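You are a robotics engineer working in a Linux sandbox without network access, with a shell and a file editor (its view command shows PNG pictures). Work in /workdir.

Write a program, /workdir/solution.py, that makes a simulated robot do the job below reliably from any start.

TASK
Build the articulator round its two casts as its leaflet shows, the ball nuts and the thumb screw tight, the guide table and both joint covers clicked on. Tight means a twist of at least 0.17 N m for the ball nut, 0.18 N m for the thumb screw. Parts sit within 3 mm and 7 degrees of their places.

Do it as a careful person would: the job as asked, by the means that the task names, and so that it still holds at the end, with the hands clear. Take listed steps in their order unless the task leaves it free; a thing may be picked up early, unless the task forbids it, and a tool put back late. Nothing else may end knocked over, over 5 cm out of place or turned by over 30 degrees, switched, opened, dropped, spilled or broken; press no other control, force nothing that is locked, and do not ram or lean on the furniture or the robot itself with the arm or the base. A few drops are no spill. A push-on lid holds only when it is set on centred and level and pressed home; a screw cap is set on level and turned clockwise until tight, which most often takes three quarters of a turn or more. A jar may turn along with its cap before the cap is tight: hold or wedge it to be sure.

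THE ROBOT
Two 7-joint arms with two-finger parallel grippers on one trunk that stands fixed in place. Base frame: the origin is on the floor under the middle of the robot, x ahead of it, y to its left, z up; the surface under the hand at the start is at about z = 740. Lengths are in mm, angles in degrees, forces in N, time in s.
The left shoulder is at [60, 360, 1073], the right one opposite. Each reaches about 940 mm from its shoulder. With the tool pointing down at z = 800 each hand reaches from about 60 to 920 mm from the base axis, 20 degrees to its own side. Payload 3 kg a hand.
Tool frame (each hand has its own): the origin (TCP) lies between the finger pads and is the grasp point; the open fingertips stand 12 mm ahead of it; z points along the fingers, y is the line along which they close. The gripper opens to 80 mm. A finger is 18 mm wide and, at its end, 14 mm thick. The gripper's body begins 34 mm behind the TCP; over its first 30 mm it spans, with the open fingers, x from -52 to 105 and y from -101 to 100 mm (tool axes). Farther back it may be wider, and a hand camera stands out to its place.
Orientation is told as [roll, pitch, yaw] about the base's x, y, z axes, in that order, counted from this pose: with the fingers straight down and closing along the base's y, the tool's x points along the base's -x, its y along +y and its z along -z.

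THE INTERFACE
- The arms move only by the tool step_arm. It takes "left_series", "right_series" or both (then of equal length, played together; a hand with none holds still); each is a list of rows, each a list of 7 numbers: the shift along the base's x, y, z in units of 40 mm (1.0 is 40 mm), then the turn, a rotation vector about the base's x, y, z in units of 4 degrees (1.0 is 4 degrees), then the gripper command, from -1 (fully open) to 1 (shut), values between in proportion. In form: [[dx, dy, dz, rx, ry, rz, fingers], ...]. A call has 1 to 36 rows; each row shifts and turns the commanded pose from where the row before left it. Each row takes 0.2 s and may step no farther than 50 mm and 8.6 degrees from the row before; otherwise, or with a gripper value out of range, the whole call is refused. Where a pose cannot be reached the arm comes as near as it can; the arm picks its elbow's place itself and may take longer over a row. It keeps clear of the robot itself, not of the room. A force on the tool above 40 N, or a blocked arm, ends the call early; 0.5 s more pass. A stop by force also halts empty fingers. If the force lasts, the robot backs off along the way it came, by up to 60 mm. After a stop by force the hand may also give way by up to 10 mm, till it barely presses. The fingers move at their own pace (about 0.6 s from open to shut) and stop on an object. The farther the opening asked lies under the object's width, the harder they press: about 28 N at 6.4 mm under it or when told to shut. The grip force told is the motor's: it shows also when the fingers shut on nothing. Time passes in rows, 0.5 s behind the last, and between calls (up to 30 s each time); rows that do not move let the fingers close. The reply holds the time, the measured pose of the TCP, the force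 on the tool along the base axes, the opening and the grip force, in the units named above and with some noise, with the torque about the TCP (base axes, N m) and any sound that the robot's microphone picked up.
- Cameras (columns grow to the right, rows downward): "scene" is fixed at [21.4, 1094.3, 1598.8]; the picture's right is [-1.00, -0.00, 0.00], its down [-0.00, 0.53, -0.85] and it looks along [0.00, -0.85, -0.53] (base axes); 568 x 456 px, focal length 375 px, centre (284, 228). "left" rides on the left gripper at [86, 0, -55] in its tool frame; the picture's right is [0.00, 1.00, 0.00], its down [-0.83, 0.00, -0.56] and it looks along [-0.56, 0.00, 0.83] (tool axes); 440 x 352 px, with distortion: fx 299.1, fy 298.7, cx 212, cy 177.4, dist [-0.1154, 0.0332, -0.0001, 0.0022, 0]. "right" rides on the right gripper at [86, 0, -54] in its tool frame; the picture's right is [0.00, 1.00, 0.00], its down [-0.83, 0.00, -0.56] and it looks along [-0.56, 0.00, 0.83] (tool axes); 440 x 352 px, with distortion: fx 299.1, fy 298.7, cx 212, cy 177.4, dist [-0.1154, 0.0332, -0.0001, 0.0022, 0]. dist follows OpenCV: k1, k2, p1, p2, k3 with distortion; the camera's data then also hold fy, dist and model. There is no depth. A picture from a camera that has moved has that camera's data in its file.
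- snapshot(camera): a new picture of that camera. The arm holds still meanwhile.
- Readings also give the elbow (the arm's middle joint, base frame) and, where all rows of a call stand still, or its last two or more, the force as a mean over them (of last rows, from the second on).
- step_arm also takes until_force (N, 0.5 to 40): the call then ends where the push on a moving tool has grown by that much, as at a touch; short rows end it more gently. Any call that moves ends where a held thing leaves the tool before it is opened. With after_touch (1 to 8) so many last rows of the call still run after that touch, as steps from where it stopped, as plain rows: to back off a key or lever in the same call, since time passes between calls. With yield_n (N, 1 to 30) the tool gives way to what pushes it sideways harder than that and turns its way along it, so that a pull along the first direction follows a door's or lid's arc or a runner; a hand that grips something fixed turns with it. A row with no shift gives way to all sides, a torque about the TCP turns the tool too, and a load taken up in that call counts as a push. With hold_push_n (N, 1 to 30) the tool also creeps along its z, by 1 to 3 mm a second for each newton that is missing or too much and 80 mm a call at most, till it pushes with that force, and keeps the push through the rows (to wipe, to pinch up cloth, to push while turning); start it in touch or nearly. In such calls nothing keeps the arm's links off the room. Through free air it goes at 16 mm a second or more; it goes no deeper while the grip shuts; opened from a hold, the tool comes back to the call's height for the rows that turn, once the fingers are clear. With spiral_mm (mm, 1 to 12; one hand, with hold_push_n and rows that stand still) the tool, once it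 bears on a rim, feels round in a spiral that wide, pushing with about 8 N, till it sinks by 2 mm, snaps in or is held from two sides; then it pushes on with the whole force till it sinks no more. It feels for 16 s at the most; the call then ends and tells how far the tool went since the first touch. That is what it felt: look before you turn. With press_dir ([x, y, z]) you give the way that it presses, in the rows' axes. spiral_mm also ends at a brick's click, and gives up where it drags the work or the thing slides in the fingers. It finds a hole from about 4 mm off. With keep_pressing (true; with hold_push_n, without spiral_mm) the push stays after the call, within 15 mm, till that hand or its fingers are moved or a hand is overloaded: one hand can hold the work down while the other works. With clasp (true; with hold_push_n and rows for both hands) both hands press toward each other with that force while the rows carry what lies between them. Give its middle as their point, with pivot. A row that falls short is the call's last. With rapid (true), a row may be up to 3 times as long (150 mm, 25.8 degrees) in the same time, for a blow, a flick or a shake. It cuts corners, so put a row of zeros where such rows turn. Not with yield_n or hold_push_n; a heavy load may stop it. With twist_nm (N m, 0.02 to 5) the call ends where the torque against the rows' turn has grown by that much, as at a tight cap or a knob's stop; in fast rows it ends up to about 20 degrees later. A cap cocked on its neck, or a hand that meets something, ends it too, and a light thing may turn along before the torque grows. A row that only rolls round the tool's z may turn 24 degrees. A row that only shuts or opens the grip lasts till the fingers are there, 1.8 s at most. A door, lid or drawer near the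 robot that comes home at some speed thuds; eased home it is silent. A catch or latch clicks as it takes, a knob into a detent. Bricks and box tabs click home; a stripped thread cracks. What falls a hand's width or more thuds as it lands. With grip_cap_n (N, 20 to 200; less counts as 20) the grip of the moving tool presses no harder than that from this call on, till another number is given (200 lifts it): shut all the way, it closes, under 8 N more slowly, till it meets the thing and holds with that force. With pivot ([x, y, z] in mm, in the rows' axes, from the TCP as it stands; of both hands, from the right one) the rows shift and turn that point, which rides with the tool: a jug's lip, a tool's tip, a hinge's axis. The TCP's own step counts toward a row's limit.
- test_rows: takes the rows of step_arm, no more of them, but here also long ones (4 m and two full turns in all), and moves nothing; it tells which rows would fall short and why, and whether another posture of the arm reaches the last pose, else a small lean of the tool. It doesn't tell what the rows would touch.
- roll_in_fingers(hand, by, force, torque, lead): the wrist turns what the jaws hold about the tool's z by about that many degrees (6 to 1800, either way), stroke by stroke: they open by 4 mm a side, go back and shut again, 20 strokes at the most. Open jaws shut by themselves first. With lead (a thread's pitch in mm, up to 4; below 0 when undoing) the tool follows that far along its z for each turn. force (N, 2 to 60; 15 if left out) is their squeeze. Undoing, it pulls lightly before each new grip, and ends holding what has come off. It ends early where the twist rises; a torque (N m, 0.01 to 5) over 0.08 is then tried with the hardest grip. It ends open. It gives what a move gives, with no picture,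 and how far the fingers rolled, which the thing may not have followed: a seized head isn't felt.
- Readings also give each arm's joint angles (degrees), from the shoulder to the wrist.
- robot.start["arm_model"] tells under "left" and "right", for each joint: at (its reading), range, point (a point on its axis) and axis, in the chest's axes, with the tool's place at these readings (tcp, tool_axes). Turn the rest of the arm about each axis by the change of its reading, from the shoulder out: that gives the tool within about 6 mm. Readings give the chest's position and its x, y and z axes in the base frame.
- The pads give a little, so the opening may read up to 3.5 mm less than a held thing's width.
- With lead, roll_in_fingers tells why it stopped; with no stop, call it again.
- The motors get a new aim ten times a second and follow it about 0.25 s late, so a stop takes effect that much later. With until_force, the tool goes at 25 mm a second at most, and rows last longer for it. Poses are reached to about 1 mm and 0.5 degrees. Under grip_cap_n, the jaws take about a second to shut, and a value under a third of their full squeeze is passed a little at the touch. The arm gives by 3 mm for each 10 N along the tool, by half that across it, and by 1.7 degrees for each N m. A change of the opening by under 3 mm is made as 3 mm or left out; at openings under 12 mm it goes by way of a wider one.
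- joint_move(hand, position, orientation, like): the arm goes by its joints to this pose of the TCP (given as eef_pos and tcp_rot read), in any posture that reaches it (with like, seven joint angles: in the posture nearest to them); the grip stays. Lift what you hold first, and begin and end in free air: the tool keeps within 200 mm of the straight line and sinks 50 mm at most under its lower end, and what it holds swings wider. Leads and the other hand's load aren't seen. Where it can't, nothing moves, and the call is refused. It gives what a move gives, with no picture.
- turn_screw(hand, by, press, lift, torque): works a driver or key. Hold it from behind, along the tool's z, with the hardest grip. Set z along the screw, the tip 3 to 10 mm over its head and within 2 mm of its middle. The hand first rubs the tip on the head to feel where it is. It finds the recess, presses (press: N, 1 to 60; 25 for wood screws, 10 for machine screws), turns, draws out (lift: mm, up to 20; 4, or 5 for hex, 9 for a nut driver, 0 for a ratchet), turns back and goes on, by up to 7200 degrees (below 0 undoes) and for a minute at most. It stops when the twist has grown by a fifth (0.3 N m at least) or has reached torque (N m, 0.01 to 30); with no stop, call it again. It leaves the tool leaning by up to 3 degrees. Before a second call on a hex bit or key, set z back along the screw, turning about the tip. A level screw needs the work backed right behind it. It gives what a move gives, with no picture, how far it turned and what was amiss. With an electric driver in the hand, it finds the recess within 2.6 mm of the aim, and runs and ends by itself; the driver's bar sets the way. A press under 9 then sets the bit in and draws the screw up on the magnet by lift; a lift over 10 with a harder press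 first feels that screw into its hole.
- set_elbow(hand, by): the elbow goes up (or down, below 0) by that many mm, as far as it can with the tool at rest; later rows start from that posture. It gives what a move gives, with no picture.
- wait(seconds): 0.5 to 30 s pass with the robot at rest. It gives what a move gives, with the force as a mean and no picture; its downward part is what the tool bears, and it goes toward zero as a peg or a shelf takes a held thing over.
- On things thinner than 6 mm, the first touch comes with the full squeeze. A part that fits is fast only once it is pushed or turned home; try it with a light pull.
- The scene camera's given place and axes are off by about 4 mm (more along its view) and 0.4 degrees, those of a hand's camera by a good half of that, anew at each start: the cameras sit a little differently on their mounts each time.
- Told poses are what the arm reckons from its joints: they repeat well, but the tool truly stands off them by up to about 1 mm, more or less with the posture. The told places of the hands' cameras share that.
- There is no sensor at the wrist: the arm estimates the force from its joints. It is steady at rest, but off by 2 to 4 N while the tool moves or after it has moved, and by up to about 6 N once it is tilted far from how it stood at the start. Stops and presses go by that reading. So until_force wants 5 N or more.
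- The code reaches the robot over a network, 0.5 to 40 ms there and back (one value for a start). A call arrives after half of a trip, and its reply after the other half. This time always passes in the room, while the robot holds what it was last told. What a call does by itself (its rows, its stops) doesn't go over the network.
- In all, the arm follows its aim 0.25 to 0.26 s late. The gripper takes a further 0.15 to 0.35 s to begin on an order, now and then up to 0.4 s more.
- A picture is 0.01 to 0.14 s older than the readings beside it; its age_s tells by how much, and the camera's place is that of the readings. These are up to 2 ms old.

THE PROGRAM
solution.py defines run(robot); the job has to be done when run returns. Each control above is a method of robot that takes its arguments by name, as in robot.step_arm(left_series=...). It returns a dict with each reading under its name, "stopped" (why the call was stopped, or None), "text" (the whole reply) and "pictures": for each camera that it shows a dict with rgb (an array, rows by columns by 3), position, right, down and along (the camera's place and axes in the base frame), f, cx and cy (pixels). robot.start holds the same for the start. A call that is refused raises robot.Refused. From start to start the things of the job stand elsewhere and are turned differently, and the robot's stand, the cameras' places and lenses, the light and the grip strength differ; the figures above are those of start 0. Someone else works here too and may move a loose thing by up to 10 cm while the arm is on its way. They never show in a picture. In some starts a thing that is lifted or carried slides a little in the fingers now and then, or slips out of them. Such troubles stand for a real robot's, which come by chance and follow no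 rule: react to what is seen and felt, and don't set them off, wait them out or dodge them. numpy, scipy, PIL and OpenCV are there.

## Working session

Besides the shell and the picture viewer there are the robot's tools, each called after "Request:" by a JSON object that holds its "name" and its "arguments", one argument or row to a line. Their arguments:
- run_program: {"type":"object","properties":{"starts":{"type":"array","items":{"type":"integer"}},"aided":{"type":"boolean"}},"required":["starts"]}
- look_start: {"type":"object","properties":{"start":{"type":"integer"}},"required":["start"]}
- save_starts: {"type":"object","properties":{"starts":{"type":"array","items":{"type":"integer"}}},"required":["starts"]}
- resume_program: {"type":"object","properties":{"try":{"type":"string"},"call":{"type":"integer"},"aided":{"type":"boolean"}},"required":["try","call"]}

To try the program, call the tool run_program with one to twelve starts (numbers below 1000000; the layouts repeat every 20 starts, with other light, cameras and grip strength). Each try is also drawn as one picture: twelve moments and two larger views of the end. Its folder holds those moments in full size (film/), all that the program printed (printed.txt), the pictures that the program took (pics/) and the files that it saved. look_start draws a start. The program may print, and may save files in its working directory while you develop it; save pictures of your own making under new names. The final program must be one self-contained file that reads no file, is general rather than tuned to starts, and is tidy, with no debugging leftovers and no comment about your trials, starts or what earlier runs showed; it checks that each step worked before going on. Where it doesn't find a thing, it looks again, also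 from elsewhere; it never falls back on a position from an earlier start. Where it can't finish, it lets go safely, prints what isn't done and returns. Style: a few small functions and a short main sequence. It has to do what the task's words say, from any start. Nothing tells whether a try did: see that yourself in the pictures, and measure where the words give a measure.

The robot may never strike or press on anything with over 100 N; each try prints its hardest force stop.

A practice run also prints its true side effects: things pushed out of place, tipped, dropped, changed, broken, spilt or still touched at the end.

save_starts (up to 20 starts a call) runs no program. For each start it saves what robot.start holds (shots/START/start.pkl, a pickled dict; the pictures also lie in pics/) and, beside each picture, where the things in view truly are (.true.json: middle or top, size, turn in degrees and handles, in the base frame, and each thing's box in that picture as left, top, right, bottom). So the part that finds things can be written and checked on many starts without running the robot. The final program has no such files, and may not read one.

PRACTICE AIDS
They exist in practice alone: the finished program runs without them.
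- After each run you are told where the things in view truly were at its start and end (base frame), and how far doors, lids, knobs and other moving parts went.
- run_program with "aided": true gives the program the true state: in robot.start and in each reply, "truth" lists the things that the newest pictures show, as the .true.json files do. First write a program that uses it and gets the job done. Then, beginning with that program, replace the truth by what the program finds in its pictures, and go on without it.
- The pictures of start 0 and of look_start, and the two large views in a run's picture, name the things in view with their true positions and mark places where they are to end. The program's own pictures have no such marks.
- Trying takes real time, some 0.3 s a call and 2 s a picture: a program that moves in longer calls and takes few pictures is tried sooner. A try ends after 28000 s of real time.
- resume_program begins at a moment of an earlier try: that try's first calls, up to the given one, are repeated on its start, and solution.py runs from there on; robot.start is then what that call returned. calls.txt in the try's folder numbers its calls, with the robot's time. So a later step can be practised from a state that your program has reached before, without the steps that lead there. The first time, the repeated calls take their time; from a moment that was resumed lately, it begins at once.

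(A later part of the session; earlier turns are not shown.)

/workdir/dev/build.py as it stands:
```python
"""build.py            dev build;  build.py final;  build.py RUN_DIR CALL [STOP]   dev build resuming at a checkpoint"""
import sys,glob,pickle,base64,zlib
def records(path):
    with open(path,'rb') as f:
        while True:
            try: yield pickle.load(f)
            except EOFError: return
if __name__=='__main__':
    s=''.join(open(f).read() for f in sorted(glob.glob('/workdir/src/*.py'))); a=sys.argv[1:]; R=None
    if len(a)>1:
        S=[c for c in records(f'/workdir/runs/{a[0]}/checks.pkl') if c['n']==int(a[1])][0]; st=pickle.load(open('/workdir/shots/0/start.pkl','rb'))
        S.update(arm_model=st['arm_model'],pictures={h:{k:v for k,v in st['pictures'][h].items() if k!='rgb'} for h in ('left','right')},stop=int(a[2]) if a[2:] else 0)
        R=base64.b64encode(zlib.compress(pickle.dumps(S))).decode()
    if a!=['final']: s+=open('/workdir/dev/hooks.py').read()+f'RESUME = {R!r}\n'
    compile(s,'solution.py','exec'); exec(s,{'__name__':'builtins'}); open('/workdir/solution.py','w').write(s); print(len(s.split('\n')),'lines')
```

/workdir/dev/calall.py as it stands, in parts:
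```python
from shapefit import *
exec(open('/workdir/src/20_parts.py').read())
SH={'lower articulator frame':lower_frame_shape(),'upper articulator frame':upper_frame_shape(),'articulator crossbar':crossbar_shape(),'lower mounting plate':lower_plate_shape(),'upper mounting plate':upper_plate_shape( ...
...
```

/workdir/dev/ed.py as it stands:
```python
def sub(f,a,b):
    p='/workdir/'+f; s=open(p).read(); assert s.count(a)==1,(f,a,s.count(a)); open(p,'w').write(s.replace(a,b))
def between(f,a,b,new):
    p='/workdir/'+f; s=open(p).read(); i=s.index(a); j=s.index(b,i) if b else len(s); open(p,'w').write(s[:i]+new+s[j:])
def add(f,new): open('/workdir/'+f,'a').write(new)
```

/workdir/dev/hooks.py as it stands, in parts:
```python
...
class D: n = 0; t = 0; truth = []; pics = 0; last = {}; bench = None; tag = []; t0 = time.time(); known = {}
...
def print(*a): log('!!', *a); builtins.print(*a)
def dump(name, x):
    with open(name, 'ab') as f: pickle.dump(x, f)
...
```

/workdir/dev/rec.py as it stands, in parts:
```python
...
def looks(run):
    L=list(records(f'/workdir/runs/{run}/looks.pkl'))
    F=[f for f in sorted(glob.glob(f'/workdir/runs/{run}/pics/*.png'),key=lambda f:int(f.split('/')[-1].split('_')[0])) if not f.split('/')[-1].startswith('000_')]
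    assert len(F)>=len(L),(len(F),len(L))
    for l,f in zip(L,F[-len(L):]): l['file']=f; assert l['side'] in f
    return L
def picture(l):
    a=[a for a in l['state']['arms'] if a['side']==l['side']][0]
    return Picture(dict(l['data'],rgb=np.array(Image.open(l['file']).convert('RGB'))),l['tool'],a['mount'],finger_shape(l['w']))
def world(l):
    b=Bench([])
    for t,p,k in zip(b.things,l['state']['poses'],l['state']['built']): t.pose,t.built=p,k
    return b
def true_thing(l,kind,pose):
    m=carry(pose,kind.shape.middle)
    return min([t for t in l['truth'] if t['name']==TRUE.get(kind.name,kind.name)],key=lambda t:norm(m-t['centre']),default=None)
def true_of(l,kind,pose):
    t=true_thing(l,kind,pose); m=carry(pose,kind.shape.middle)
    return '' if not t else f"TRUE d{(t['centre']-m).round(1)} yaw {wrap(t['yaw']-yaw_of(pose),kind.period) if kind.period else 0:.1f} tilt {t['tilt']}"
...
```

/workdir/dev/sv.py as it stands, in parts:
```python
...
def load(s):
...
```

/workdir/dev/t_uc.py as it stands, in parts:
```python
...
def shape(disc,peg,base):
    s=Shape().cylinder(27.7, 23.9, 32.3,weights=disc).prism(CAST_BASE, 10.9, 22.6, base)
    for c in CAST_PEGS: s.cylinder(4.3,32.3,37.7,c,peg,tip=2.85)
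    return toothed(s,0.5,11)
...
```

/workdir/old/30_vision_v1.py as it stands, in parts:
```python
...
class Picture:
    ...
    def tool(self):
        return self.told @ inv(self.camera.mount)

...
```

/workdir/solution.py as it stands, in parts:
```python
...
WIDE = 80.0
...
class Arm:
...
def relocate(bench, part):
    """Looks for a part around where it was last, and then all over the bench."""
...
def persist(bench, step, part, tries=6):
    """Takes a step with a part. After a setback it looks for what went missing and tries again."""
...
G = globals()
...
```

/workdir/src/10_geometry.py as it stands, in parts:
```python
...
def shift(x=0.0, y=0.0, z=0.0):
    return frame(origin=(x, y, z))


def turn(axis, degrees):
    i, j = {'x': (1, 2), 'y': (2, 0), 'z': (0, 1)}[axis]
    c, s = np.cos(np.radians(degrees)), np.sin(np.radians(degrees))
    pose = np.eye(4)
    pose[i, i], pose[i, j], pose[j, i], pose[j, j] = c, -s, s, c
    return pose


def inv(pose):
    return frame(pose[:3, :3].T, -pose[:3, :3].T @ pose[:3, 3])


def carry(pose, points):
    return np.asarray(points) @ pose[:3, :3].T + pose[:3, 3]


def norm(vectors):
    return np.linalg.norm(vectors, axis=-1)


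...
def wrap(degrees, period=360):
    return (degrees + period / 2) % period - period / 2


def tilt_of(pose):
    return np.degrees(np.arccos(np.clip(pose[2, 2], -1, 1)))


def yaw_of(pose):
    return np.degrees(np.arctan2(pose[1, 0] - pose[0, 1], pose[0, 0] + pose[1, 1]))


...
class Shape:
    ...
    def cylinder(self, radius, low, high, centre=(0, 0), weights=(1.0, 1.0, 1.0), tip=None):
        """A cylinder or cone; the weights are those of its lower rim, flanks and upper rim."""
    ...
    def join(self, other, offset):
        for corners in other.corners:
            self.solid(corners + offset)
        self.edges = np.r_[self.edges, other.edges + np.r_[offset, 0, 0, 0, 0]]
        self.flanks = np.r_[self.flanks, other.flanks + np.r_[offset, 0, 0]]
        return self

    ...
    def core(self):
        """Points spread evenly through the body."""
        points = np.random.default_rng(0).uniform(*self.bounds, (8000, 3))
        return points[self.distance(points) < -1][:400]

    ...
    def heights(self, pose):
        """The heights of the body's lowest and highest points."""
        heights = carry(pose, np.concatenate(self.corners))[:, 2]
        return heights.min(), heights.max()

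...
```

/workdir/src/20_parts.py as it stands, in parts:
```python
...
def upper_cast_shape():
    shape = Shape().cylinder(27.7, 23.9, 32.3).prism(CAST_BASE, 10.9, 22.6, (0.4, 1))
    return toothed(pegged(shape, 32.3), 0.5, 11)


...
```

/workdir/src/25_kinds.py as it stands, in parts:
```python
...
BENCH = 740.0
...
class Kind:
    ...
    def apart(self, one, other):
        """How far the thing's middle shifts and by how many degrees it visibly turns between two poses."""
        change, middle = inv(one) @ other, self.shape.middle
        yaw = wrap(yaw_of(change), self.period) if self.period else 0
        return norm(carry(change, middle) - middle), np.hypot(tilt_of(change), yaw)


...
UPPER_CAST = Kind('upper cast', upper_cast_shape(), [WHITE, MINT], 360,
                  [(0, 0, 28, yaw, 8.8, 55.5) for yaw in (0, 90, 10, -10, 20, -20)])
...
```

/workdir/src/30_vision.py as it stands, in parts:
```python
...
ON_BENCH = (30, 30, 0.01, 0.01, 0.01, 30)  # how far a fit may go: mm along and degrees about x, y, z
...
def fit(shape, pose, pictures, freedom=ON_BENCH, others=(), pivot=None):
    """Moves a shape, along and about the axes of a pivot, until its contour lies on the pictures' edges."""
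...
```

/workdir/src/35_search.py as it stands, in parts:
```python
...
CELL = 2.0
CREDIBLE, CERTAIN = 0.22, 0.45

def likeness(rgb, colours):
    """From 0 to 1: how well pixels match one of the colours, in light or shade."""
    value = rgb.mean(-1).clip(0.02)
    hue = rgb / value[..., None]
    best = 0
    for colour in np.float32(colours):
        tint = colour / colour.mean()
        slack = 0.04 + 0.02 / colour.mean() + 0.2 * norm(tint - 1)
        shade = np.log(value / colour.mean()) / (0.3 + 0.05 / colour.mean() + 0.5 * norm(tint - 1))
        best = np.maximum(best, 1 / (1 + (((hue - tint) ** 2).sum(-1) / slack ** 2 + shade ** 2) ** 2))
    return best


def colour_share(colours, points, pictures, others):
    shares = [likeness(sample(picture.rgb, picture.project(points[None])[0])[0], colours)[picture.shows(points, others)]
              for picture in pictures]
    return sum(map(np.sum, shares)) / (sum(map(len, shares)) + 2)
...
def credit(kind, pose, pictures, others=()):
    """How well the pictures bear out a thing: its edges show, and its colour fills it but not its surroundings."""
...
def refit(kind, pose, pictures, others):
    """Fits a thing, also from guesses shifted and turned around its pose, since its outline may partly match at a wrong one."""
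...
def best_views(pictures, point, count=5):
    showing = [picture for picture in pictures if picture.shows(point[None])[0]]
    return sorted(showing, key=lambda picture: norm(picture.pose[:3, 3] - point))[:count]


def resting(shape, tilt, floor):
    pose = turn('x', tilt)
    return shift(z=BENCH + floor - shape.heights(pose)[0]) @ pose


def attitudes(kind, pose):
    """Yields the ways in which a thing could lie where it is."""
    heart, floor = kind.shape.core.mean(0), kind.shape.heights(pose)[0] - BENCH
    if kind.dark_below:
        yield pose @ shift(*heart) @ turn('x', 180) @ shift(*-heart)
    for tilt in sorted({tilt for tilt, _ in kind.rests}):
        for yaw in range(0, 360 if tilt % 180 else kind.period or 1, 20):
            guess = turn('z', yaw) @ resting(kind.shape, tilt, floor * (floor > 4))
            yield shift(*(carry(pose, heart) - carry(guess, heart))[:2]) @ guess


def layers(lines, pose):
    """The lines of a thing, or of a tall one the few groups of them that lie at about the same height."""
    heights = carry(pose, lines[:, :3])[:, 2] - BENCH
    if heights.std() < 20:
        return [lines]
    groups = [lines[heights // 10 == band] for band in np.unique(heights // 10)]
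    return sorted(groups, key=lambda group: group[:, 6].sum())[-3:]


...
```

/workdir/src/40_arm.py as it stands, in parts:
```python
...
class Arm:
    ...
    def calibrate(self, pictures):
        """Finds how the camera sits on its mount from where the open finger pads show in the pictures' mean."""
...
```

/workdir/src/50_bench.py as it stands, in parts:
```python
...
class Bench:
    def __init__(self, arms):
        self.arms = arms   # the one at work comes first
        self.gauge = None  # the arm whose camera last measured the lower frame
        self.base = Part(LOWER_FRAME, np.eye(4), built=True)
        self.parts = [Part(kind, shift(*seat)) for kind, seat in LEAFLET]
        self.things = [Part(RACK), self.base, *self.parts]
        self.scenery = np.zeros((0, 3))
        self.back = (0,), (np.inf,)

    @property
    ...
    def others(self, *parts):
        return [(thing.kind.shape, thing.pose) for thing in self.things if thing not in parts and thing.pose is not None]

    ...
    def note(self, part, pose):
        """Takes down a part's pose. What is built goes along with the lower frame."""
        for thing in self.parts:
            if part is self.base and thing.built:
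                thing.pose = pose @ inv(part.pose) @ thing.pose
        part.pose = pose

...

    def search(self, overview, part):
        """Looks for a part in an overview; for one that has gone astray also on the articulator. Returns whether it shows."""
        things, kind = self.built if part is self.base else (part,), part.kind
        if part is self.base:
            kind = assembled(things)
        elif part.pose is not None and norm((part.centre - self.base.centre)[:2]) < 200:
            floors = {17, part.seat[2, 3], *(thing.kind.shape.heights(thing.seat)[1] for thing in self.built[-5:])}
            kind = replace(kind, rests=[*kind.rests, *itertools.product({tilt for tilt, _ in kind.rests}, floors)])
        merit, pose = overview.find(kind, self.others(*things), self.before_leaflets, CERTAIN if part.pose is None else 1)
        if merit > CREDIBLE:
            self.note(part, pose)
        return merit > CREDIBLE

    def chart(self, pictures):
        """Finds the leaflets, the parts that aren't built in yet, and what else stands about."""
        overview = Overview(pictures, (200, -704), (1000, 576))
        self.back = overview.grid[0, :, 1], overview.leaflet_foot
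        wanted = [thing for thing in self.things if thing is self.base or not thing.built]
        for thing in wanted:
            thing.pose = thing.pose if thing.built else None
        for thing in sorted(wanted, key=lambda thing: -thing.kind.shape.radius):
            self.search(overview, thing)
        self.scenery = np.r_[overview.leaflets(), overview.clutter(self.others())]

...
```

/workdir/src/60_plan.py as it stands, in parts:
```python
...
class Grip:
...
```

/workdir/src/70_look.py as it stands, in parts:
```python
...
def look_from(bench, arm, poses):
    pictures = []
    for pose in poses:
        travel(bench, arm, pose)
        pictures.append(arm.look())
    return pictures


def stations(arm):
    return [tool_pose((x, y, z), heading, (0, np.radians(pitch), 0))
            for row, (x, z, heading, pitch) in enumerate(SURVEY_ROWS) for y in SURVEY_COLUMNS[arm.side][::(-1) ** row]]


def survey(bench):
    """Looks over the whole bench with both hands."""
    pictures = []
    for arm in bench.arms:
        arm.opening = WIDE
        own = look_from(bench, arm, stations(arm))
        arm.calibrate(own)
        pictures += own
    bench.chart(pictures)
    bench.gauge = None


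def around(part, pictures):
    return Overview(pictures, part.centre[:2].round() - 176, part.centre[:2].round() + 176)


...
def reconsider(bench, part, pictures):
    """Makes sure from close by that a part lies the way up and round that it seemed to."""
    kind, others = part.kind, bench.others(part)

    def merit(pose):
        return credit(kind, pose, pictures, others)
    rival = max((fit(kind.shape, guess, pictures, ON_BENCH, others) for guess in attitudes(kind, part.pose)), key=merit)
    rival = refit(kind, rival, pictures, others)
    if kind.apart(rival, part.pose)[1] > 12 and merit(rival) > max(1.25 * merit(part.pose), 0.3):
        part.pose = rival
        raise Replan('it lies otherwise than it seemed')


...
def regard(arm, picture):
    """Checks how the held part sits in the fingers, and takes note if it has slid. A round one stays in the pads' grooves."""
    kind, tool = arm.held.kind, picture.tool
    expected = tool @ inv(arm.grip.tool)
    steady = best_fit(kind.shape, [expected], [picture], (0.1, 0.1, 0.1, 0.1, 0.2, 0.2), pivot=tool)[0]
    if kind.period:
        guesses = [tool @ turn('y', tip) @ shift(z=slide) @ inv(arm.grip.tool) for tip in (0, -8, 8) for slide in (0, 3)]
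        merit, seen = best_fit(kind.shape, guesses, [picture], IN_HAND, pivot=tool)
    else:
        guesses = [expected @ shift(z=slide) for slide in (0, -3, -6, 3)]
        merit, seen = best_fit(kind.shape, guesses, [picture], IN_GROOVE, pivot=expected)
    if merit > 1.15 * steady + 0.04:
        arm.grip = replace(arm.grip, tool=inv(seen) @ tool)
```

```bash
cd /workdir && cat > /tmp/e.py <<'E'
exec(open('/workdir/dev/ed.py').read())
between('src/35_search.py','def attitudes','def layers','''def attitudes(kind, pose):
    """The ways in which a thing could lie where it is: turned or, if it is round, toppled."""
    if kind.period:
        return [pose @ turn('z', yaw) for yaw in range(0, kind.period, 8)]
    heart, floor = kind.shape.core.mean(0), kind.shape.heights(pose)[0] - BENCH
    guesses = [turn('z', yaw) @ resting(kind.shape, tilt, floor * (floor > 4))
               for tilt in sorted({tilt for tilt, _ in kind.rests}) for yaw in range(0, 360, 20 if tilt % 180 else 360)]
    if kind.dark_below:
        guesses.append(pose @ shift(*heart) @ turn('x', 180) @ shift(*-heart))
    return [shift(*(carry(pose, heart) - carry(guess, heart))[:2]) @ guess for guess in guesses]


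''')
sub('src/20_parts.py','cylinder(27.7, 23.9, 32.3).prism','cylinder(27.7, 23.9, 32.3, weights=(0.4, 0.4, 0.4)).prism')
sub('src/70_look.py','''        guesses = [tool @ turn('y', tip) @ shift(z=slide) @ inv(arm.grip.tool) for tip in (0, -8, 8) for slide in (0, 3)]
''','''        guesses = [tool @ turn('y', tip) @ shift(x, 0, z) @ inv(arm.grip.tool)
                   for tip in (0, -8, 8) for x, z in ((0, 0), (0, 3), (-6, 0), (6, 0))]
''')
E
python3 /tmp/e.py; cat > dev/t_sv.py <<'E'
"""Replays the first survey of dev runs and lists the parts that are off."""
exec(open('/workdir/dev/rec.py').read())
for run in sorted(glob.glob(f'/workdir/runs/{sys.argv[1]}*'))[int(sys.argv[2])::2]:
    run=run.split('/')[-1]; L=looks(run); st=L[18]['state']; P=[]
    for l in L[:18]: l['state']=st; P.append(picture(l))
    b=Bench([]); b.chart(P); T=dict(truth=[t for l in L[:18] for t in l['truth']]); out=[]
    for part in b.things:
        k=part.kind
        if part.pose is None: out.append(f'{k.name} MISSING'); continue
        t=true_thing(T,k,part.pose); c=credit(k,part.pose,best_views(P,part.centre),b.others(part))
        if k is UPPER_CAST: out.append(f'uc {c:.2f}')
        if t and (2.5<norm(t['centre']-part.centre)<30 or k.period and abs(wrap(t['yaw']-yaw_of(part.pose),k.period))>4 or c<0.28): out.append(f'{k.name} c{c:.2f} {true_of(T,k,part.pose)} /{tilt_of(part.pose):.0f}')
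    print(run,' | '.join(out),flush=True)
E
export OMP_NUM_THREADS=1; (timeout 570 python3 dev/t_sv.py '03[68]' 0 > /tmp/a.txt & timeout 570 python3 dev/t_sv.py '03[68]' 1 > /tmp/b.txt; wait); cat /tmp/a.txt /tmp/b.txt
```

```text
036_start129 uc 0.50
036_start134 uc 0.49
036_start139 blue plate c0.43 TRUE d[-2.2  1.7  0. ] yaw -0.7 tilt 0 /0 | guide table c0.45 TRUE d[-1.5  1.4  3.4] yaw 0.0 tilt 0 /5 | lower cast c0.40 TRUE d[-1.8  1.9  0.3] yaw -0.7 tilt 0 /0 | uc 0.48 | pillar c0.34 TRUE d[-2.4  2.2  0.2] yaw 0.0 tilt 0 /0 | ball nut c0.42 TRUE d[-2.3  2.3  0.3] yaw 0.0 tilt 0 /0
036_start146 uc 0.55
036_start150 uc 0.39
036_start155 uc 0.38 | pillar c0.28 TRUE d[-0.3  0.6  0.1] yaw 0.0 tilt 0 /0 | pillar c0.26 TRUE d[ 0.3 -1.3  0.1] yaw 0.0 tilt 0 /0 | crossbar c0.30 TRUE d[-1.6 -8.4  0.1] yaw 0.4 tilt 0 /0 | ball nut c0.40 TRUE d[3.3 0.9 0.3] yaw 0.0 tilt 0 /0 | ball nut c0.25 TRUE d[0.9 0.7 0.3] yaw 0.0 tilt 0 /0 | incisal pin c0.39 TRUE d[ 0.8 -2.5  0.4] yaw 0.0 tilt 1 /0 | joint cover c0.42 TRUE d[3.1 0.9 0.6] yaw 0.0 tilt 0 /0
038_start201 uc 0.51
038_start207 lower cast c0.53 TRUE d[2.4 1.7 0.3] yaw 0.2 tilt 0 /0 | uc 0.53 | pillar c0.25 TRUE d[-1.  -1.3  0.2] yaw 0.0 tilt 0 /0
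038_start218 uc 0.46
038_start227 uc 0.55
036_start131 uc 0.30 | upper cast c0.30 TRUE d[-0.2  0.9  0.4] yaw -28.0 tilt 0 /0
036_start137 uc 0.60
036_start141 uc 0.58
036_start148 uc 0.49 | crossbar c0.67 TRUE d[-0.6  0.1 -2.8] yaw -0.3 tilt 0 /1
036_start152 uc 0.50
036_start156 uc 0.53
038_start205 uc 0.46
038_start213 uc 0.49
038_start219 guide table c0.50 TRUE d[0.5 0.9 3.8] yaw 0.0 tilt 0 /2 | uc 0.50
038_start243 uc 0.51
```

```bash
cd /workdir; for f in runs/03[3-8]_*/log.txt; do grep -H "p18\]   find" $f; done | sed 's#runs/##; s#/log.txt.*find##' | cut -c1-60 | sort -k2,2 -k3,3
```

```text
036_start155 ball nut 0.25 [515.1 -63.7 740. ] yaw 4.0 tilt 
035_start139 incisal pin 0.24 [ 843.6 -441.5  744. ] yaw -10
038_start207 pillar 0.25 [ 719.  -254.7  766. ] yaw 2.5 tilt
036_start155 pillar 0.26 [ 758.7 -325.7  766. ] yaw 4.0 tilt
034_start127 pillar 0.28 [ 719.3 -205.4  766. ] yaw -2.0 til
036_start150 pillar 0.28 [ 715.2 -299.3  766. ] yaw 8.1 tilt
036_start155 pillar 0.28 [ 765.3 -377.6  766. ] yaw 0.5 tilt
034_start122 pillar 0.29 [ 703.1 -271.7  766. ] yaw 2.4 tilt
034_start127 pillar 0.29 [ 718.2 -254.9  766. ] yaw -2.2 til
036_start131 pillar 0.29 [ 723.8 -318.3  766. ] yaw -3.2 til
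036_start131 pillar 0.29 [ 731.7 -269.2  766. ] yaw 0.8 tilt
035_start131 pillar 0.30 [ 723.3 -318.2  766. ] yaw -3.5 til
038_start207 pillar rack 0.26 [ 718.8 -254.7  740. ] yaw 89.
035_start139 thumb screw 0.28 [ 872.3 -160.1  776. ] yaw -64
036_start139 thumb screw 0.29 [ 871.9 -159.9  776. ] yaw -12
```

```bash
cd /workdir && cat > /tmp/e.py <<'E'
exec(open('/workdir/dev/ed.py').read())
sub('src/35_search.py','def layers(','''def likeliest(kind, pose, pictures, others):
    """The credit and the pose of the most credible way in which a thing lies where it is."""
    rivals = [fit(kind.shape, guess, pictures, ON_BENCH, others) for guess in attitudes(kind, pose)]
    pose = refit(kind, max(rivals, key=lambda rival: credit(kind, rival, pictures, others)), pictures, others)
    return credit(kind, pose, pictures, others), pose


def layers(''')
sub('src/35_search.py','''                break
        return best
''','''                return best
        if kind.period and best[0] > DOUBTFUL:
            views = best_views(self.pictures, carry(best[1], kind.shape.middle))
            best = max(best, likeliest(kind, best[1], views, known), key=itemgetter(0))
        return best
''')
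sub('src/35_search.py','CREDIBLE, CERTAIN = 0.22, 0.45','DOUBTFUL, CREDIBLE, CERTAIN = 0.15, 0.22, 0.45')
between('src/70_look.py','''    kind, others = part.kind, bench.others(part)

    def merit''',"        part.pose = rival",'''    kind, others = part.kind, bench.others(part)
    merit, rival = likeliest(kind, part.pose, pictures, others)
    if kind.apart(rival, part.pose)[1] > 12 and merit > max(1.2 * credit(kind, part.pose, pictures, others), 0.3):
''')
sub('src/50_bench.py','def search(self, overview, part):','def search(self, overview, part, least=CREDIBLE):')
sub('src/50_bench.py','''        if merit > CREDIBLE:
            self.note(part, pose)
        return merit > CREDIBLE''','''        if merit > least:
            self.note(part, pose)
        return merit > least''')
sub('src/50_bench.py','            self.search(overview, thing)\n','            self.search(overview, thing, DOUBTFUL if self.surveys else CREDIBLE)\n')
sub('src/50_bench.py','''        self.back = (0,), (np.inf,)
''','''        self.back = (0,), (np.inf,)  # the leaflets' foot, as its y and x values
        self.surveys = 0
''')
between('src/70_look.py','def survey(bench)','def around','''def survey(bench):
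    """Looks over the whole bench with both hands, and from other places than the last time."""
    pictures, aside = [], shift(y=(0, -45, 45)[bench.surveys % 3])
    for arm in bench.arms:
        arm.opening = WIDE
        own = look_from(bench, arm, [aside @ pose for pose in stations(arm)])
        arm.calibrate(own)
        pictures += own
    bench.chart(pictures)
    bench.gauge = None
    bench.surveys += 1


''')
E
python3 /tmp/e.py
export OMP_NUM_THREADS=1; (timeout 570 python3 dev/t_sv.py '036_start131' 0 > /tmp/a.txt & timeout 570 python3 dev/t_sv.py '036_start155' 0 > /tmp/b.txt; wait); cat /tmp/a.txt /tmp/b.txt; cat dev/t_reg.py | head -30
```

```text
036_start131 uc 0.43
036_start155 uc 0.40 | pillar c0.28 TRUE d[-0.3  0.6  0.1] yaw 0.0 tilt 0 /0 | pillar c0.26 TRUE d[ 0.3 -1.3  0.1] yaw 0.0 tilt 0 /0 | ball nut c0.40 TRUE d[3.3 0.9 0.3] yaw 0.0 tilt 0 /0 | ball nut c0.25 TRUE d[0.9 0.7 0.3] yaw 0.0 tilt 0 /0 | incisal pin c0.39 TRUE d[ 0.8 -2.5  0.4] yaw 0.0 tilt 1 /0 | joint cover c0.42 TRUE d[3.1 0.9 0.6] yaw 0.0 tilt 0 /0
exec(open('/workdir/dev/rec.py').read())
L=looks(sys.argv[1]); ims=[]
for i in map(int,sys.argv[2:]):
    l=L[i]; b=world(l); p=picture(l); a=[a for a in l['state']['arms'] if a['side']==l['side']][0]
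    k=b.things[a['held']].kind; pose=p.tool@inv(a['grip']['tool'])
    ims.append(draw(p,[(k.shape,pose,(0,255,0))])[:560,130:730])
cv2.imwrite('v/a.png',np.vstack([np.hstack((ims+[0*ims[0]]*2)[k:k+3]) for k in range(0,len(ims),3)]))
```

```bash
cd /workdir && cat > dev/t_reg2.py <<'E'
"""Replays regard() on the looks before setting down."""
exec(open('/workdir/dev/rec.py').read())
from types import SimpleNamespace as NS
out={}
for run in sorted(glob.glob('/workdir/runs/03[468]_*')):
    run=run.split('/')[-1]; L=looks(run)
    for i,l in enumerate(L):
        if not l['tag'].endswith('set_down'): continue
        b=world(l); a=[a for a in l['state']['arms'] if a['side']==l['side']][0]; part=b.things[a['held']]; k=part.kind
        if not k.period: continue
        p=picture(l); arm=NS(held=part,grip=Grip(**a['grip'])); e=p.tool@inv(arm.grip.tool); regard(arm,p); s=p.tool@inv(arm.grip.tool); t=true_thing(l,k,e)
        if t: out[run,i,k.name]=[np.r_[t['centre']-carry(x,k.shape.middle),tilt_of(x)-t['tilt']] for x in (e,s)]
pickle.dump(out,open(sys.argv[1],'wb'))
E
export OMP_NUM_THREADS=1; (SRC=old/src_v8 timeout 570 python3 dev/t_reg2.py /tmp/o.pkl & timeout 570 python3 dev/t_reg2.py /tmp/n.pkl; wait); python3 - <<'E'
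import pickle,numpy as np
np.set_printoptions(suppress=True,precision=1)
A,B=(pickle.load(open(f,'rb')) for f in ('/tmp/o.pkl','/tmp/n.pkl')); n=np.linalg.norm
print(len(A),[np.percentile([n(D[k][j][:2]) for k in A],[50,90,97]).round(2).tolist() for D,j in ((A,0),(A,1),(B,1))])
for k in A:
    if n(A[k][1]-B[k][1])>1 or max(n(B[k][1][:2]),n(B[k][0][:2]))>2.2: print(*k,A[k][0],A[k][1],B[k][1])
E
```

```text
199 [[0.74, 1.5, 3.78], [0.75, 1.43, 3.14], [0.75, 1.37, 2.24]]
034_start125 47 upper cast [-0.5 -0.9  0.7  0.3] [-0.5 -0.9  0.7  0.3] [ 0.3 -0.2 -0.4  0.1]
036_start134 41 lower cast [ 7.4  0.5 -1.6 -3. ] [ 7.4  0.5 -1.6 -3. ] [ 0.5  0.6 -0.7  0.5]
036_start134 42 lower cast [  1.8  -8.5   0.1 -10.8] [ 2.2 -9.1 -1.5 -1.7] [ 0.1 -1.7  1.3 -3.7]
036_start134 180 upper frame [ 3.4 -1.3 -2.3 -0.7] [ 2.9 -0.9  0.1 -0.7] [ 2.9 -0.9  0.1 -0.7]
036_start137 65 upper cast [0.2 1.2 0.3 0.2] [ 0.5  0.6 -0.8  0.4] [0.2 1.2 0.3 0.2]
036_start137 164 upper frame [ 2.4 -0.5 -1.9 -0.9] [ 2.  -0.2  0.4 -1. ] [ 2.  -0.2  0.4 -1. ]
036_start146 41 wax bite [ 2.   1.1 -0.1 -1.7] [ 0.5  0.8  0.6 -0.8] [ 0.5  0.8  0.6 -0.8]
036_start148 77 crossbar [-0.2 -5.3 -2.6 -0.8] [ 0.3 -3.9 -0.1  1.3] [ 0.3 -3.4  0.1  1.2]
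036_start148 78 crossbar [-4.8 -2.6  1.  -1.8] [-4.8 -2.6  1.  -1.8] [-4.8 -2.6  1.  -1.8]
036_start152 44 lower cast [ 0.5  0.4 -5.4 -0.9] [-0.   1.5 -1.2  1.2] [ 0.7  4.5 -5.8  2.4]
036_start155 73 crossbar [ 1.  -9.   0.3  0.2] [ 1.2 -6.9  1.9  0.1] [ 1.1 -0.5  2.1  0.8]
036_start155 74 crossbar [ 4.1 -5.7  1.6  0.5] [ 4.1 -5.7  1.6  0.5] [ 4.1 -5.7  1.6  0.5]
038_start205 119 crossbar [ 1.9 -2.3 -0.   0.1] [ 1.9 -2.3 -0.   0.1] [ 1.9 -2.3 -0.   0.1]
038_start218 164 upper frame [-2.4 -0.7 -1.5 -0.9] [-2.1 -0.5  0.8 -0. ] [-2.1 -0.5  0.8 -0. ]
```

```bash
cd /workdir && sed -i 's/((0, 0), (0, 3), (-6, 0), (6, 0))\]/((0, 0), (0, 3), (0, 6), (-6, 0), (6, 0))]/' src/70_look.py && export OMP_NUM_THREADS=1 && timeout 570 python3 dev/t_reg2.py /tmp/n.pkl; python3 - <<'E'
import pickle,numpy as np
np.set_printoptions(suppress=True,precision=1)
A,B=(pickle.load(open(f,'rb')) for f in ('/tmp/o.pkl','/tmp/n.pkl')); n=np.linalg.norm
print(len(A),[np.percentile([n(D[k][j][:2]) for k in A],[50,90,97]).round(2).tolist() for D,j in ((A,0),(A,1),(B,1))])
for k in A:
    if n(A[k][1]-B[k][1])>1: print(*k,A[k][0],A[k][1],B[k][1])
E
```

```text
199 [[0.74, 1.5, 3.78], [0.75, 1.43, 3.14], [0.74, 1.36, 2.04]]
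034_start125 47 upper cast [-0.5 -0.9  0.7  0.3] [-0.5 -0.9  0.7  0.3] [ 0.3 -0.2 -0.4  0.1]
036_start134 41 lower cast [ 7.4  0.5 -1.6 -3. ] [ 7.4  0.5 -1.6 -3. ] [ 0.5  0.6 -0.7  0.5]
036_start134 42 lower cast [  1.8  -8.5   0.1 -10.8] [ 2.2 -9.1 -1.5 -1.7] [ 0.1 -1.7  1.3 -3.7]
036_start137 65 upper cast [0.2 1.2 0.3 0.2] [ 0.5  0.6 -0.8  0.4] [0.2 1.2 0.3 0.2]
036_start152 44 lower cast [ 0.5  0.4 -5.4 -0.9] [-0.   1.5 -1.2  1.2] [ 0.4 -0.4  1.2 -0.1]
036_start155 73 crossbar [ 1.  -9.   0.3  0.2] [ 1.2 -6.9  1.9  0.1] [ 1.1 -0.5  2.1  0.8]
```

```bash
cd /workdir && cat > dev/exp15.py <<'E'
def _run(robot):
    left, right = Arm(robot, 'left'), Arm(robot, 'right'); left.other, right.other = right, left
    bench = Bench([left, right]); persist(bench, None, bench.base)
    for p in bench.parts[:2]: persist(bench, build_in, p)
    part = min(bench.parts[-2:], key=lambda p: p.pose[0, 3]); part.pose = part.pose @ shift(z=12.9) @ turn('x', 180)
    G['reconsider'] = lambda *a: None
    persist(bench, put_aside, part); relocate(bench, part); persist(bench, put_aside, part)
E
python3 dev/build.py && cat dev/exp15.py >> solution.py
```

```text
1932 lines
```

Request:
{"name": "run_program", "arguments": {
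  "starts": [205,243],
  "aided": true
}}

```text
start 205: the program ran to its end; ended at 374 s after 172 calls; force stops 1, the hardest at 40 N; side effects: none; picture: runs/039_start205/film.png
truly, at the start (base frame, mm): lower articulator frame middle [687.0, -75.0, 791.0], turned -89.0 degrees; articulator pillar middle [815.0, -268.0, 799.0], turned -97.0 degrees; articulator pillar middle [810.0, -318.0, 799.0], turned -97.0 degrees; articulator crossbar middle [770.0, 95.0, 745.0], turned -90.0 degrees; lower mounting plate middle [543.0, -188.0, 747.0], turned -47.0 degrees; mounted lower cast middle [706.0, -209.0, 757.0], turned 149.0 degrees; wax bite record middle [830.0, -175.0, 744.0], turned -168.0 degrees; mounted upper cast middle [695.0, -339.0, 759.0], turned -85.0 degrees; upper mounting plate middle [520.0, -304.0, 745.0], turned 105.0 degrees; upper articulator frame middle [652.0, 127.0, 745.0], turned -96.0 degrees; incisal pin middle [804.0, -366.0, 804.0], turned -97.0 degrees; ball nut middle [393.0, 18.0, 752.0], turned -53.0 degrees; ball nut middle [479.0, 26.0, 752.0], turned 101.0 degrees; incisal guide table middle [831.0, -103.0, 749.0], turned -138.0 degrees; thumb screw middle [833.0, 221.0, 758.0], turned 93.0 degrees; joint cover middle [401.0, 84.0, 747.0], turned 95.0 degrees
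truly, at the end (base frame, mm): lower articulator frame middle [687.0, -74.0, 791.0], turned -89.0 degrees; articulator pillar middle [815.0, -268.0, 799.0], turned -97.0 degrees; articulator pillar middle [810.0, -318.0, 799.0], turned -97.0 degrees; articulator crossbar middle [770.0, 95.0, 745.0], turned -90.0 degrees; lower mounting plate middle [695.0, -74.0, 764.0], turned -89.0 degrees; mounted lower cast middle [706.0, -209.0, 757.0], turned 149.0 degrees; wax bite record middle [830.0, -175.0, 744.0], turned -168.0 degrees; mounted upper cast middle [695.0, -339.0, 759.0], turned -85.0 degrees; upper mounting plate middle [520.0, -304.0, 745.0], turned 105.0 degrees; upper articulator frame middle [652.0, 127.0, 745.0], turned -96.0 degrees; incisal pin middle [804.0, -366.0, 804.0], turned -97.0 degrees; ball nut middle [393.0, 18.0, 752.0], turned -53.0 degrees; ball nut middle [479.0, 26.0, 752.0], turned 101.0 degrees; incisal guide table middle [623.0, -76.0, 758.0], turned -85.0 degrees; thumb screw middle [833.0, 221.0, 758.0], turned 93.0 degrees; joint cover middle [395.0, 120.0, 747.0], turned -151.0 degrees
Guide table: stopped in row 2 (right hand): the force on the tool passed its limit at 40 N (the readings are from after the stop); the commanded pose is now the measured one.

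start 243: the program ran to its end; ended at 315 s after 145 calls; force stops 0; side effects: none; picture: runs/039_start243/film.png
truly, at the start (base frame, mm): lower articulator frame middle [573.0, -76.0, 791.0], turned -86.0 degrees; articulator pillar middle [731.0, -237.0, 799.0], turned -90.0 degrees; articulator pillar middle [731.0, -287.0, 799.0], turned -90.0 degrees; articulator crossbar middle [659.0, 88.0, 745.0], turned -94.0 degrees; lower mounting plate middle [616.0, -311.0, 747.0], turned 50.0 degrees; mounted lower cast middle [612.0, -205.0, 757.0], turned 103.0 degrees; wax bite record middle [709.0, -159.0, 744.0], turned -84.0 degrees; mounted upper cast middle [346.0, -159.0, 759.0], turned 44.0 degrees; upper mounting plate middle [463.0, -254.0, 745.0], turned 74.0 degrees; upper articulator frame middle [542.0, 158.0, 745.0], turned 176.0 degrees; incisal pin middle [730.0, -336.0, 804.0], turned -90.0 degrees; ball nut middle [751.0, 176.0, 752.0], turned -134.0 degrees; incisal guide table middle [731.0, -184.0, 755.0], turned 140.0 degrees; joint cover middle [724.0, -82.0, 747.0], turned -116.0 degrees; bridge mould middle [582.0, -400.0, 753.0], turned -90.0 degrees; numbered cast base middle [690.0, 340.0, 757.0], turned -90.0 degrees
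truly, at the end (base frame, mm): lower articulator frame middle [572.0, -77.0, 791.0], turned -86.0 degrees; articulator pillar middle [731.0, -237.0, 799.0], turned -90.0 degrees; articulator pillar middle [731.0, -287.0, 799.0], turned -90.0 degrees; articulator crossbar middle [659.0, 88.0, 745.0], turned -94.0 degrees; mounted lower cast middle [612.0, -205.0, 757.0], turned 103.0 degrees; wax bite record middle [709.0, -159.0, 744.0], turned -84.0 degrees; mounted upper cast middle [346.0, -159.0, 759.0], turned 44.0 degrees; upper mounting plate middle [463.0, -254.0, 745.0], turned 74.0 degrees; upper articulator frame middle [542.0, 158.0, 745.0], turned 176.0 degrees; incisal guide table middle [507.0, -81.0, 758.0], turned 48.0 degrees; joint cover middle [396.0, -45.0, 747.0], turned 92.0 degrees; lower flask half middle [495.0, -503.0, 755.0], turned -90.0 degrees; flask clamp base middle [550.0, -655.0, 771.0], turned -90.0 degrees; screw rack middle [730.0, 60.0, 753.0], turned -90.0 degrees; bridge mould middle [495.0, -400.0, 753.0], turned -90.0 degrees; lower flask half middle [582.0, -503.0, 755.0], turned -90.0 degrees
Joint cover: the joint cover is not where it lay.
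```

```bash
cd /workdir && for s in 205 243; do sed -n '/==== guide/,$p' runs/039_start$s/log.txt | grep -v "confirm\|unwound\| frame " | sed 's/  */ /g' | cut -c1-140; echo; done
```

```text
[59 127s p26] ==== guide table real 145
[59 127s p26] pick right lean -10 at [-1.4 0.4 22.4] room 10.4 50
[61 132s p27] recheck1 c0.78 [ 831.8 -103.7 740. ] yaw 9.2 tilt 0.0 TRUE d[-0.8 0.7 -0.3] yaw 0 tilt 0
[63 136s p28] recheck2 c0.57 [ 831.9 -103.7 740. ] yaw 9.2 tilt 0.0 TRUE d[-0.9 0.7 -0.3] yaw 0 tilt 0
[65 138s p29] picked w 28.5 27.4 off [ 0. -0. 0.7] yaw 0.0 tilt 0.0
[67 144s p30] regard 0.52 was 0.51 d [-0. -0. -0.1] [-0. 0. 0.] w 28.5 TRUE d[-0.8 0.2 0.3] yaw 0 tilt 0
[69 148s p30] down [ 0.1 0.4 -0. ] F [ 2. -1.5 0.2]
[79 157s p30] # stopped in row 2 (right hand): the force on the tool passed its limit at 40 N (the readings are from after the stop)
[79 157s p30] !! Guide table: stopped in row 2 (right hand): the force on the tool passed its limit at 40 N (the readings are from after the
[79 157s p30] free_hands
[82 161s p30] relocate
[95 195s p36] find guide table 0.48 [621.5 -75.8 746.3] yaw -86.8 tilt 1.0
[99 222s p38] pick left lean 0 at [ 0. 0. 22.5] room 10.3 50
[101 230s p39] recheck1 c0.64 [621.9 -76.1 746.3] yaw -86.8 tilt 1.0 TRUE d[2.2 0.2 3.4] yaw 0 tilt 0
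[103 234s p40] recheck2 c0.28 [621.8 -76.3 746.3] yaw -86.8 tilt 1.0 TRUE d[2.3 0.4 3.4] yaw 0 tilt 0
[106 238s p41] picked w 28.5 27.1 off [1.1 0. 0.3] yaw 0.0 tilt 0.0
[115 246s p41] # heard: snap
[115 246s p41] pressed True F [-5.2 5.4 23.1]
[116 247s p41] # heard: pop
[117 248s p41] # heard: snap
[122 257s p43] verify c0.60 [-0.6 0.1 -0. ] yaw 6.2 tilt 0.0 TRUE d[1.8 0.5 0.7] yaw 0 tilt 0
[122 257s p43] ==== joint cover real 269
[122 257s p43] put_aside
[122 257s p43] pick left lean 180 at [ 0. -0. -0.5] room 10.0 44
[124 264s p44] recheck1 c0.45 [401.1 84.6 752.9] yaw 27.3 tilt 180.0 TRUE d[-0.1 -0.6 0.5] yaw 0 tilt 0
[126 268s p45] recheck2 c0.22 [401.1 84.6 752.9] yaw 8.5 tilt 180.0 TRUE d[-0.1 -0.6 0.5] yaw 0 tilt 0
[128 270s p46] picked w 24.3 27.3 off [-0.2 0. -0.2] yaw 0.0 tilt 0.0
[128 270s p46] hand_over
[131 280s p47] regard 0.47 was 0.49 d [-0. -0. 0.3] [0. 0. 0.] w 24.3 TRUE d[-0.5 0.5 -1.3] yaw 0 tilt 90
[143 312s p50] regard 0.52 was 0.51 d [-0. -0. -0.2] [ 0. 0. -0.] w 24.3 TRUE d[-0.9 0.8 0.4] yaw 0 tilt 180
[145 316s p50] down [-0. 0.1 0.7] F [ 0.3 -0.7 -0.9]
[148 320s p50] relocate
[159 349s p54] find joint cover 0.59 [394.5 117.6 740. ] yaw 3.1 tilt 0.0
[159 349s p54] ==== joint cover real 349
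[159 349s p54] put_aside
[159 349s p54] pick left lean 0 at [ 0. 0. 14.5] room 10.0 44
[161 357s p55] recheck1 c0.42 [393.8 120.8 740. ] yaw 3.1 tilt 0.0 TRUE d[0.2 0.2 0.6] yaw 0 tilt 180
[163 361s p56] recheck2 c0.22 [393.9 120.9 740. ] yaw 3.1 tilt 0.0 TRUE d[0.1 0.1 0.6] yaw 0 tilt 180
[165 363s p57] picked w 24.3 26.7 off [-0.2 0. -0.1] yaw 0.0 tilt 0.0
[167 366s p58] regard 0.51 was 0.35 d [-0. 0. 0.7] [ 0. 0. -0.] ADOPTED w 24.3 TRUE d[-0.3 -0.4 0.3] yaw 0 tilt 180
[169 370s p58] down [ 0.4 -0.1 -1.1] F [-0.4 -0.5 2. ]
[172 374s p58] end real 371

[59 126s p26] ==== guide table real 151
[59 126s p26] pick right lean 0 at [-0. 0. 22.5] room 2.6 37
[61 137s p27] recheck1 c0.71 [ 730.6 -184. 745.7] yaw 5.6 tilt 0.5 TRUE d[0.3 0.1 0. ] yaw 0 tilt 0
[63 141s p28] recheck2 c0.34 [ 730.3 -183.9 745.7] yaw 5.6 tilt 0.5 TRUE d[ 0.6 -0.1 0. ] yaw 0 tilt 0
[65 143s p29] picked w 28.3 32.1 off [-0.2 0. 0.8] yaw 0.0 tilt 0.0
[67 150s p30] regard 0.35 was 0.29 d [-0. -0. 0.5] [ 0. 0. -0.] w 28.3 TRUE d[-0.1 -0.2 -0.2] yaw 0 tilt 1
[69 154s p30] down [-0.3 0.4 0.1] F [-1.2 1.4 3.2]
[74 158s p30] # heard: snap
[74 158s p30] pressed True F [-4.7 -2.7 21.6]
[81 168s p32] verify c0.61 [ 0.2 -0.1 -0. ] yaw -8.6 tilt 0.0 TRUE d[0.3 0.2 0.7] yaw 0 tilt 0
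[81 168s p32] ==== joint cover real 190
[81 168s p32] put_aside
[81 168s p32] pick right lean 180 at [ 0. -0. -0.5] room 10.0 44
[83 175s p33] recheck1 c0.49 [433.9 -94.5 752.9] yaw -95.8 tilt 180.0 TRUE d[0.1 0.5 0.5] yaw 0 tilt 0
[85 178s p34] recheck2 c0.29 [434. -94.4 752.9] yaw -55.9 tilt 180.0 TRUE d[0. 0.4 0.5] yaw 0 tilt 0
[87 180s p35] picked w 24.1 32.2 off [ 0.2 0. -0.4] yaw 0.0 tilt 0.0
[87 180s p35] hand_over
[90 190s p36] regard 0.55 was 0.49 d [-0. -0. -0.2] [0. 0. 0.] w 24.1 TRUE d[-0.1 -0.6 -0.2] yaw 0 tilt 90
[102 222s p39] regard 0.49 was 0.43 d [-0. 0. 0.5] [-0. 0. -0.] w 24.1 TRUE d[ 0.7 -0. -0.3] yaw 0 tilt 180
[104 225s p39] down [0.4 0.6 0.9] F [-0.3 1.7 2.1]
[107 229s p39] relocate
[116 248s p43] find joint cover 0.37 [394.6 -44.2 751.6] yaw 9.7 tilt 6.7
[116 248s p43] ==== joint cover real 270
[116 248s p43] put_aside
[116 248s p43] pick right lean 0 at [ 0. 0. 14.5] room 10.0 44
[118 259s p44] recheck1 c0.20 [395.9 -44.8 751.6] yaw 9.8 tilt 6.7 
[120 263s p45] recheck2 c0.10 [395.9 -44.8 751.6] yaw 9.8 tilt 6.7 
[120 263s p45] !! Joint cover: the joint cover is not where it lay.
[120 263s p45] free_hands
[123 267s p45] relocate
[132 286s p49] find joint cover 0.40 [394.9 -44.4 740. ] yaw 3.9 tilt 0.0
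[132 286s p49] put_aside
[132 286s p49] pick left lean 0 at [ 0. -0. 14.5] room 10.0 44
[134 298s p50] recheck1 c0.40 [395.3 -44.9 740. ] yaw 3.9 tilt 0.0 
[136 302s p51] recheck2 c0.26 [395.4 -44.9 740. ] yaw 3.9 tilt 0.0 
[138 304s p52] picked w 23.9 32.1 off [ 0.1 -0. -0.1] yaw 0.0 tilt 0.0
[140 307s p53] regard 0.55 was 0.54 d [-0. 0. -0.1] [ 0. 0. -0.] w 23.9 TRUE d[0.2 0.8 0.4] yaw 0 tilt 180
[142 311s p53] down [ 0. -0.5 -0.1] F [0.2 0.4 0.5]
[145 315s p53] end real 321
```

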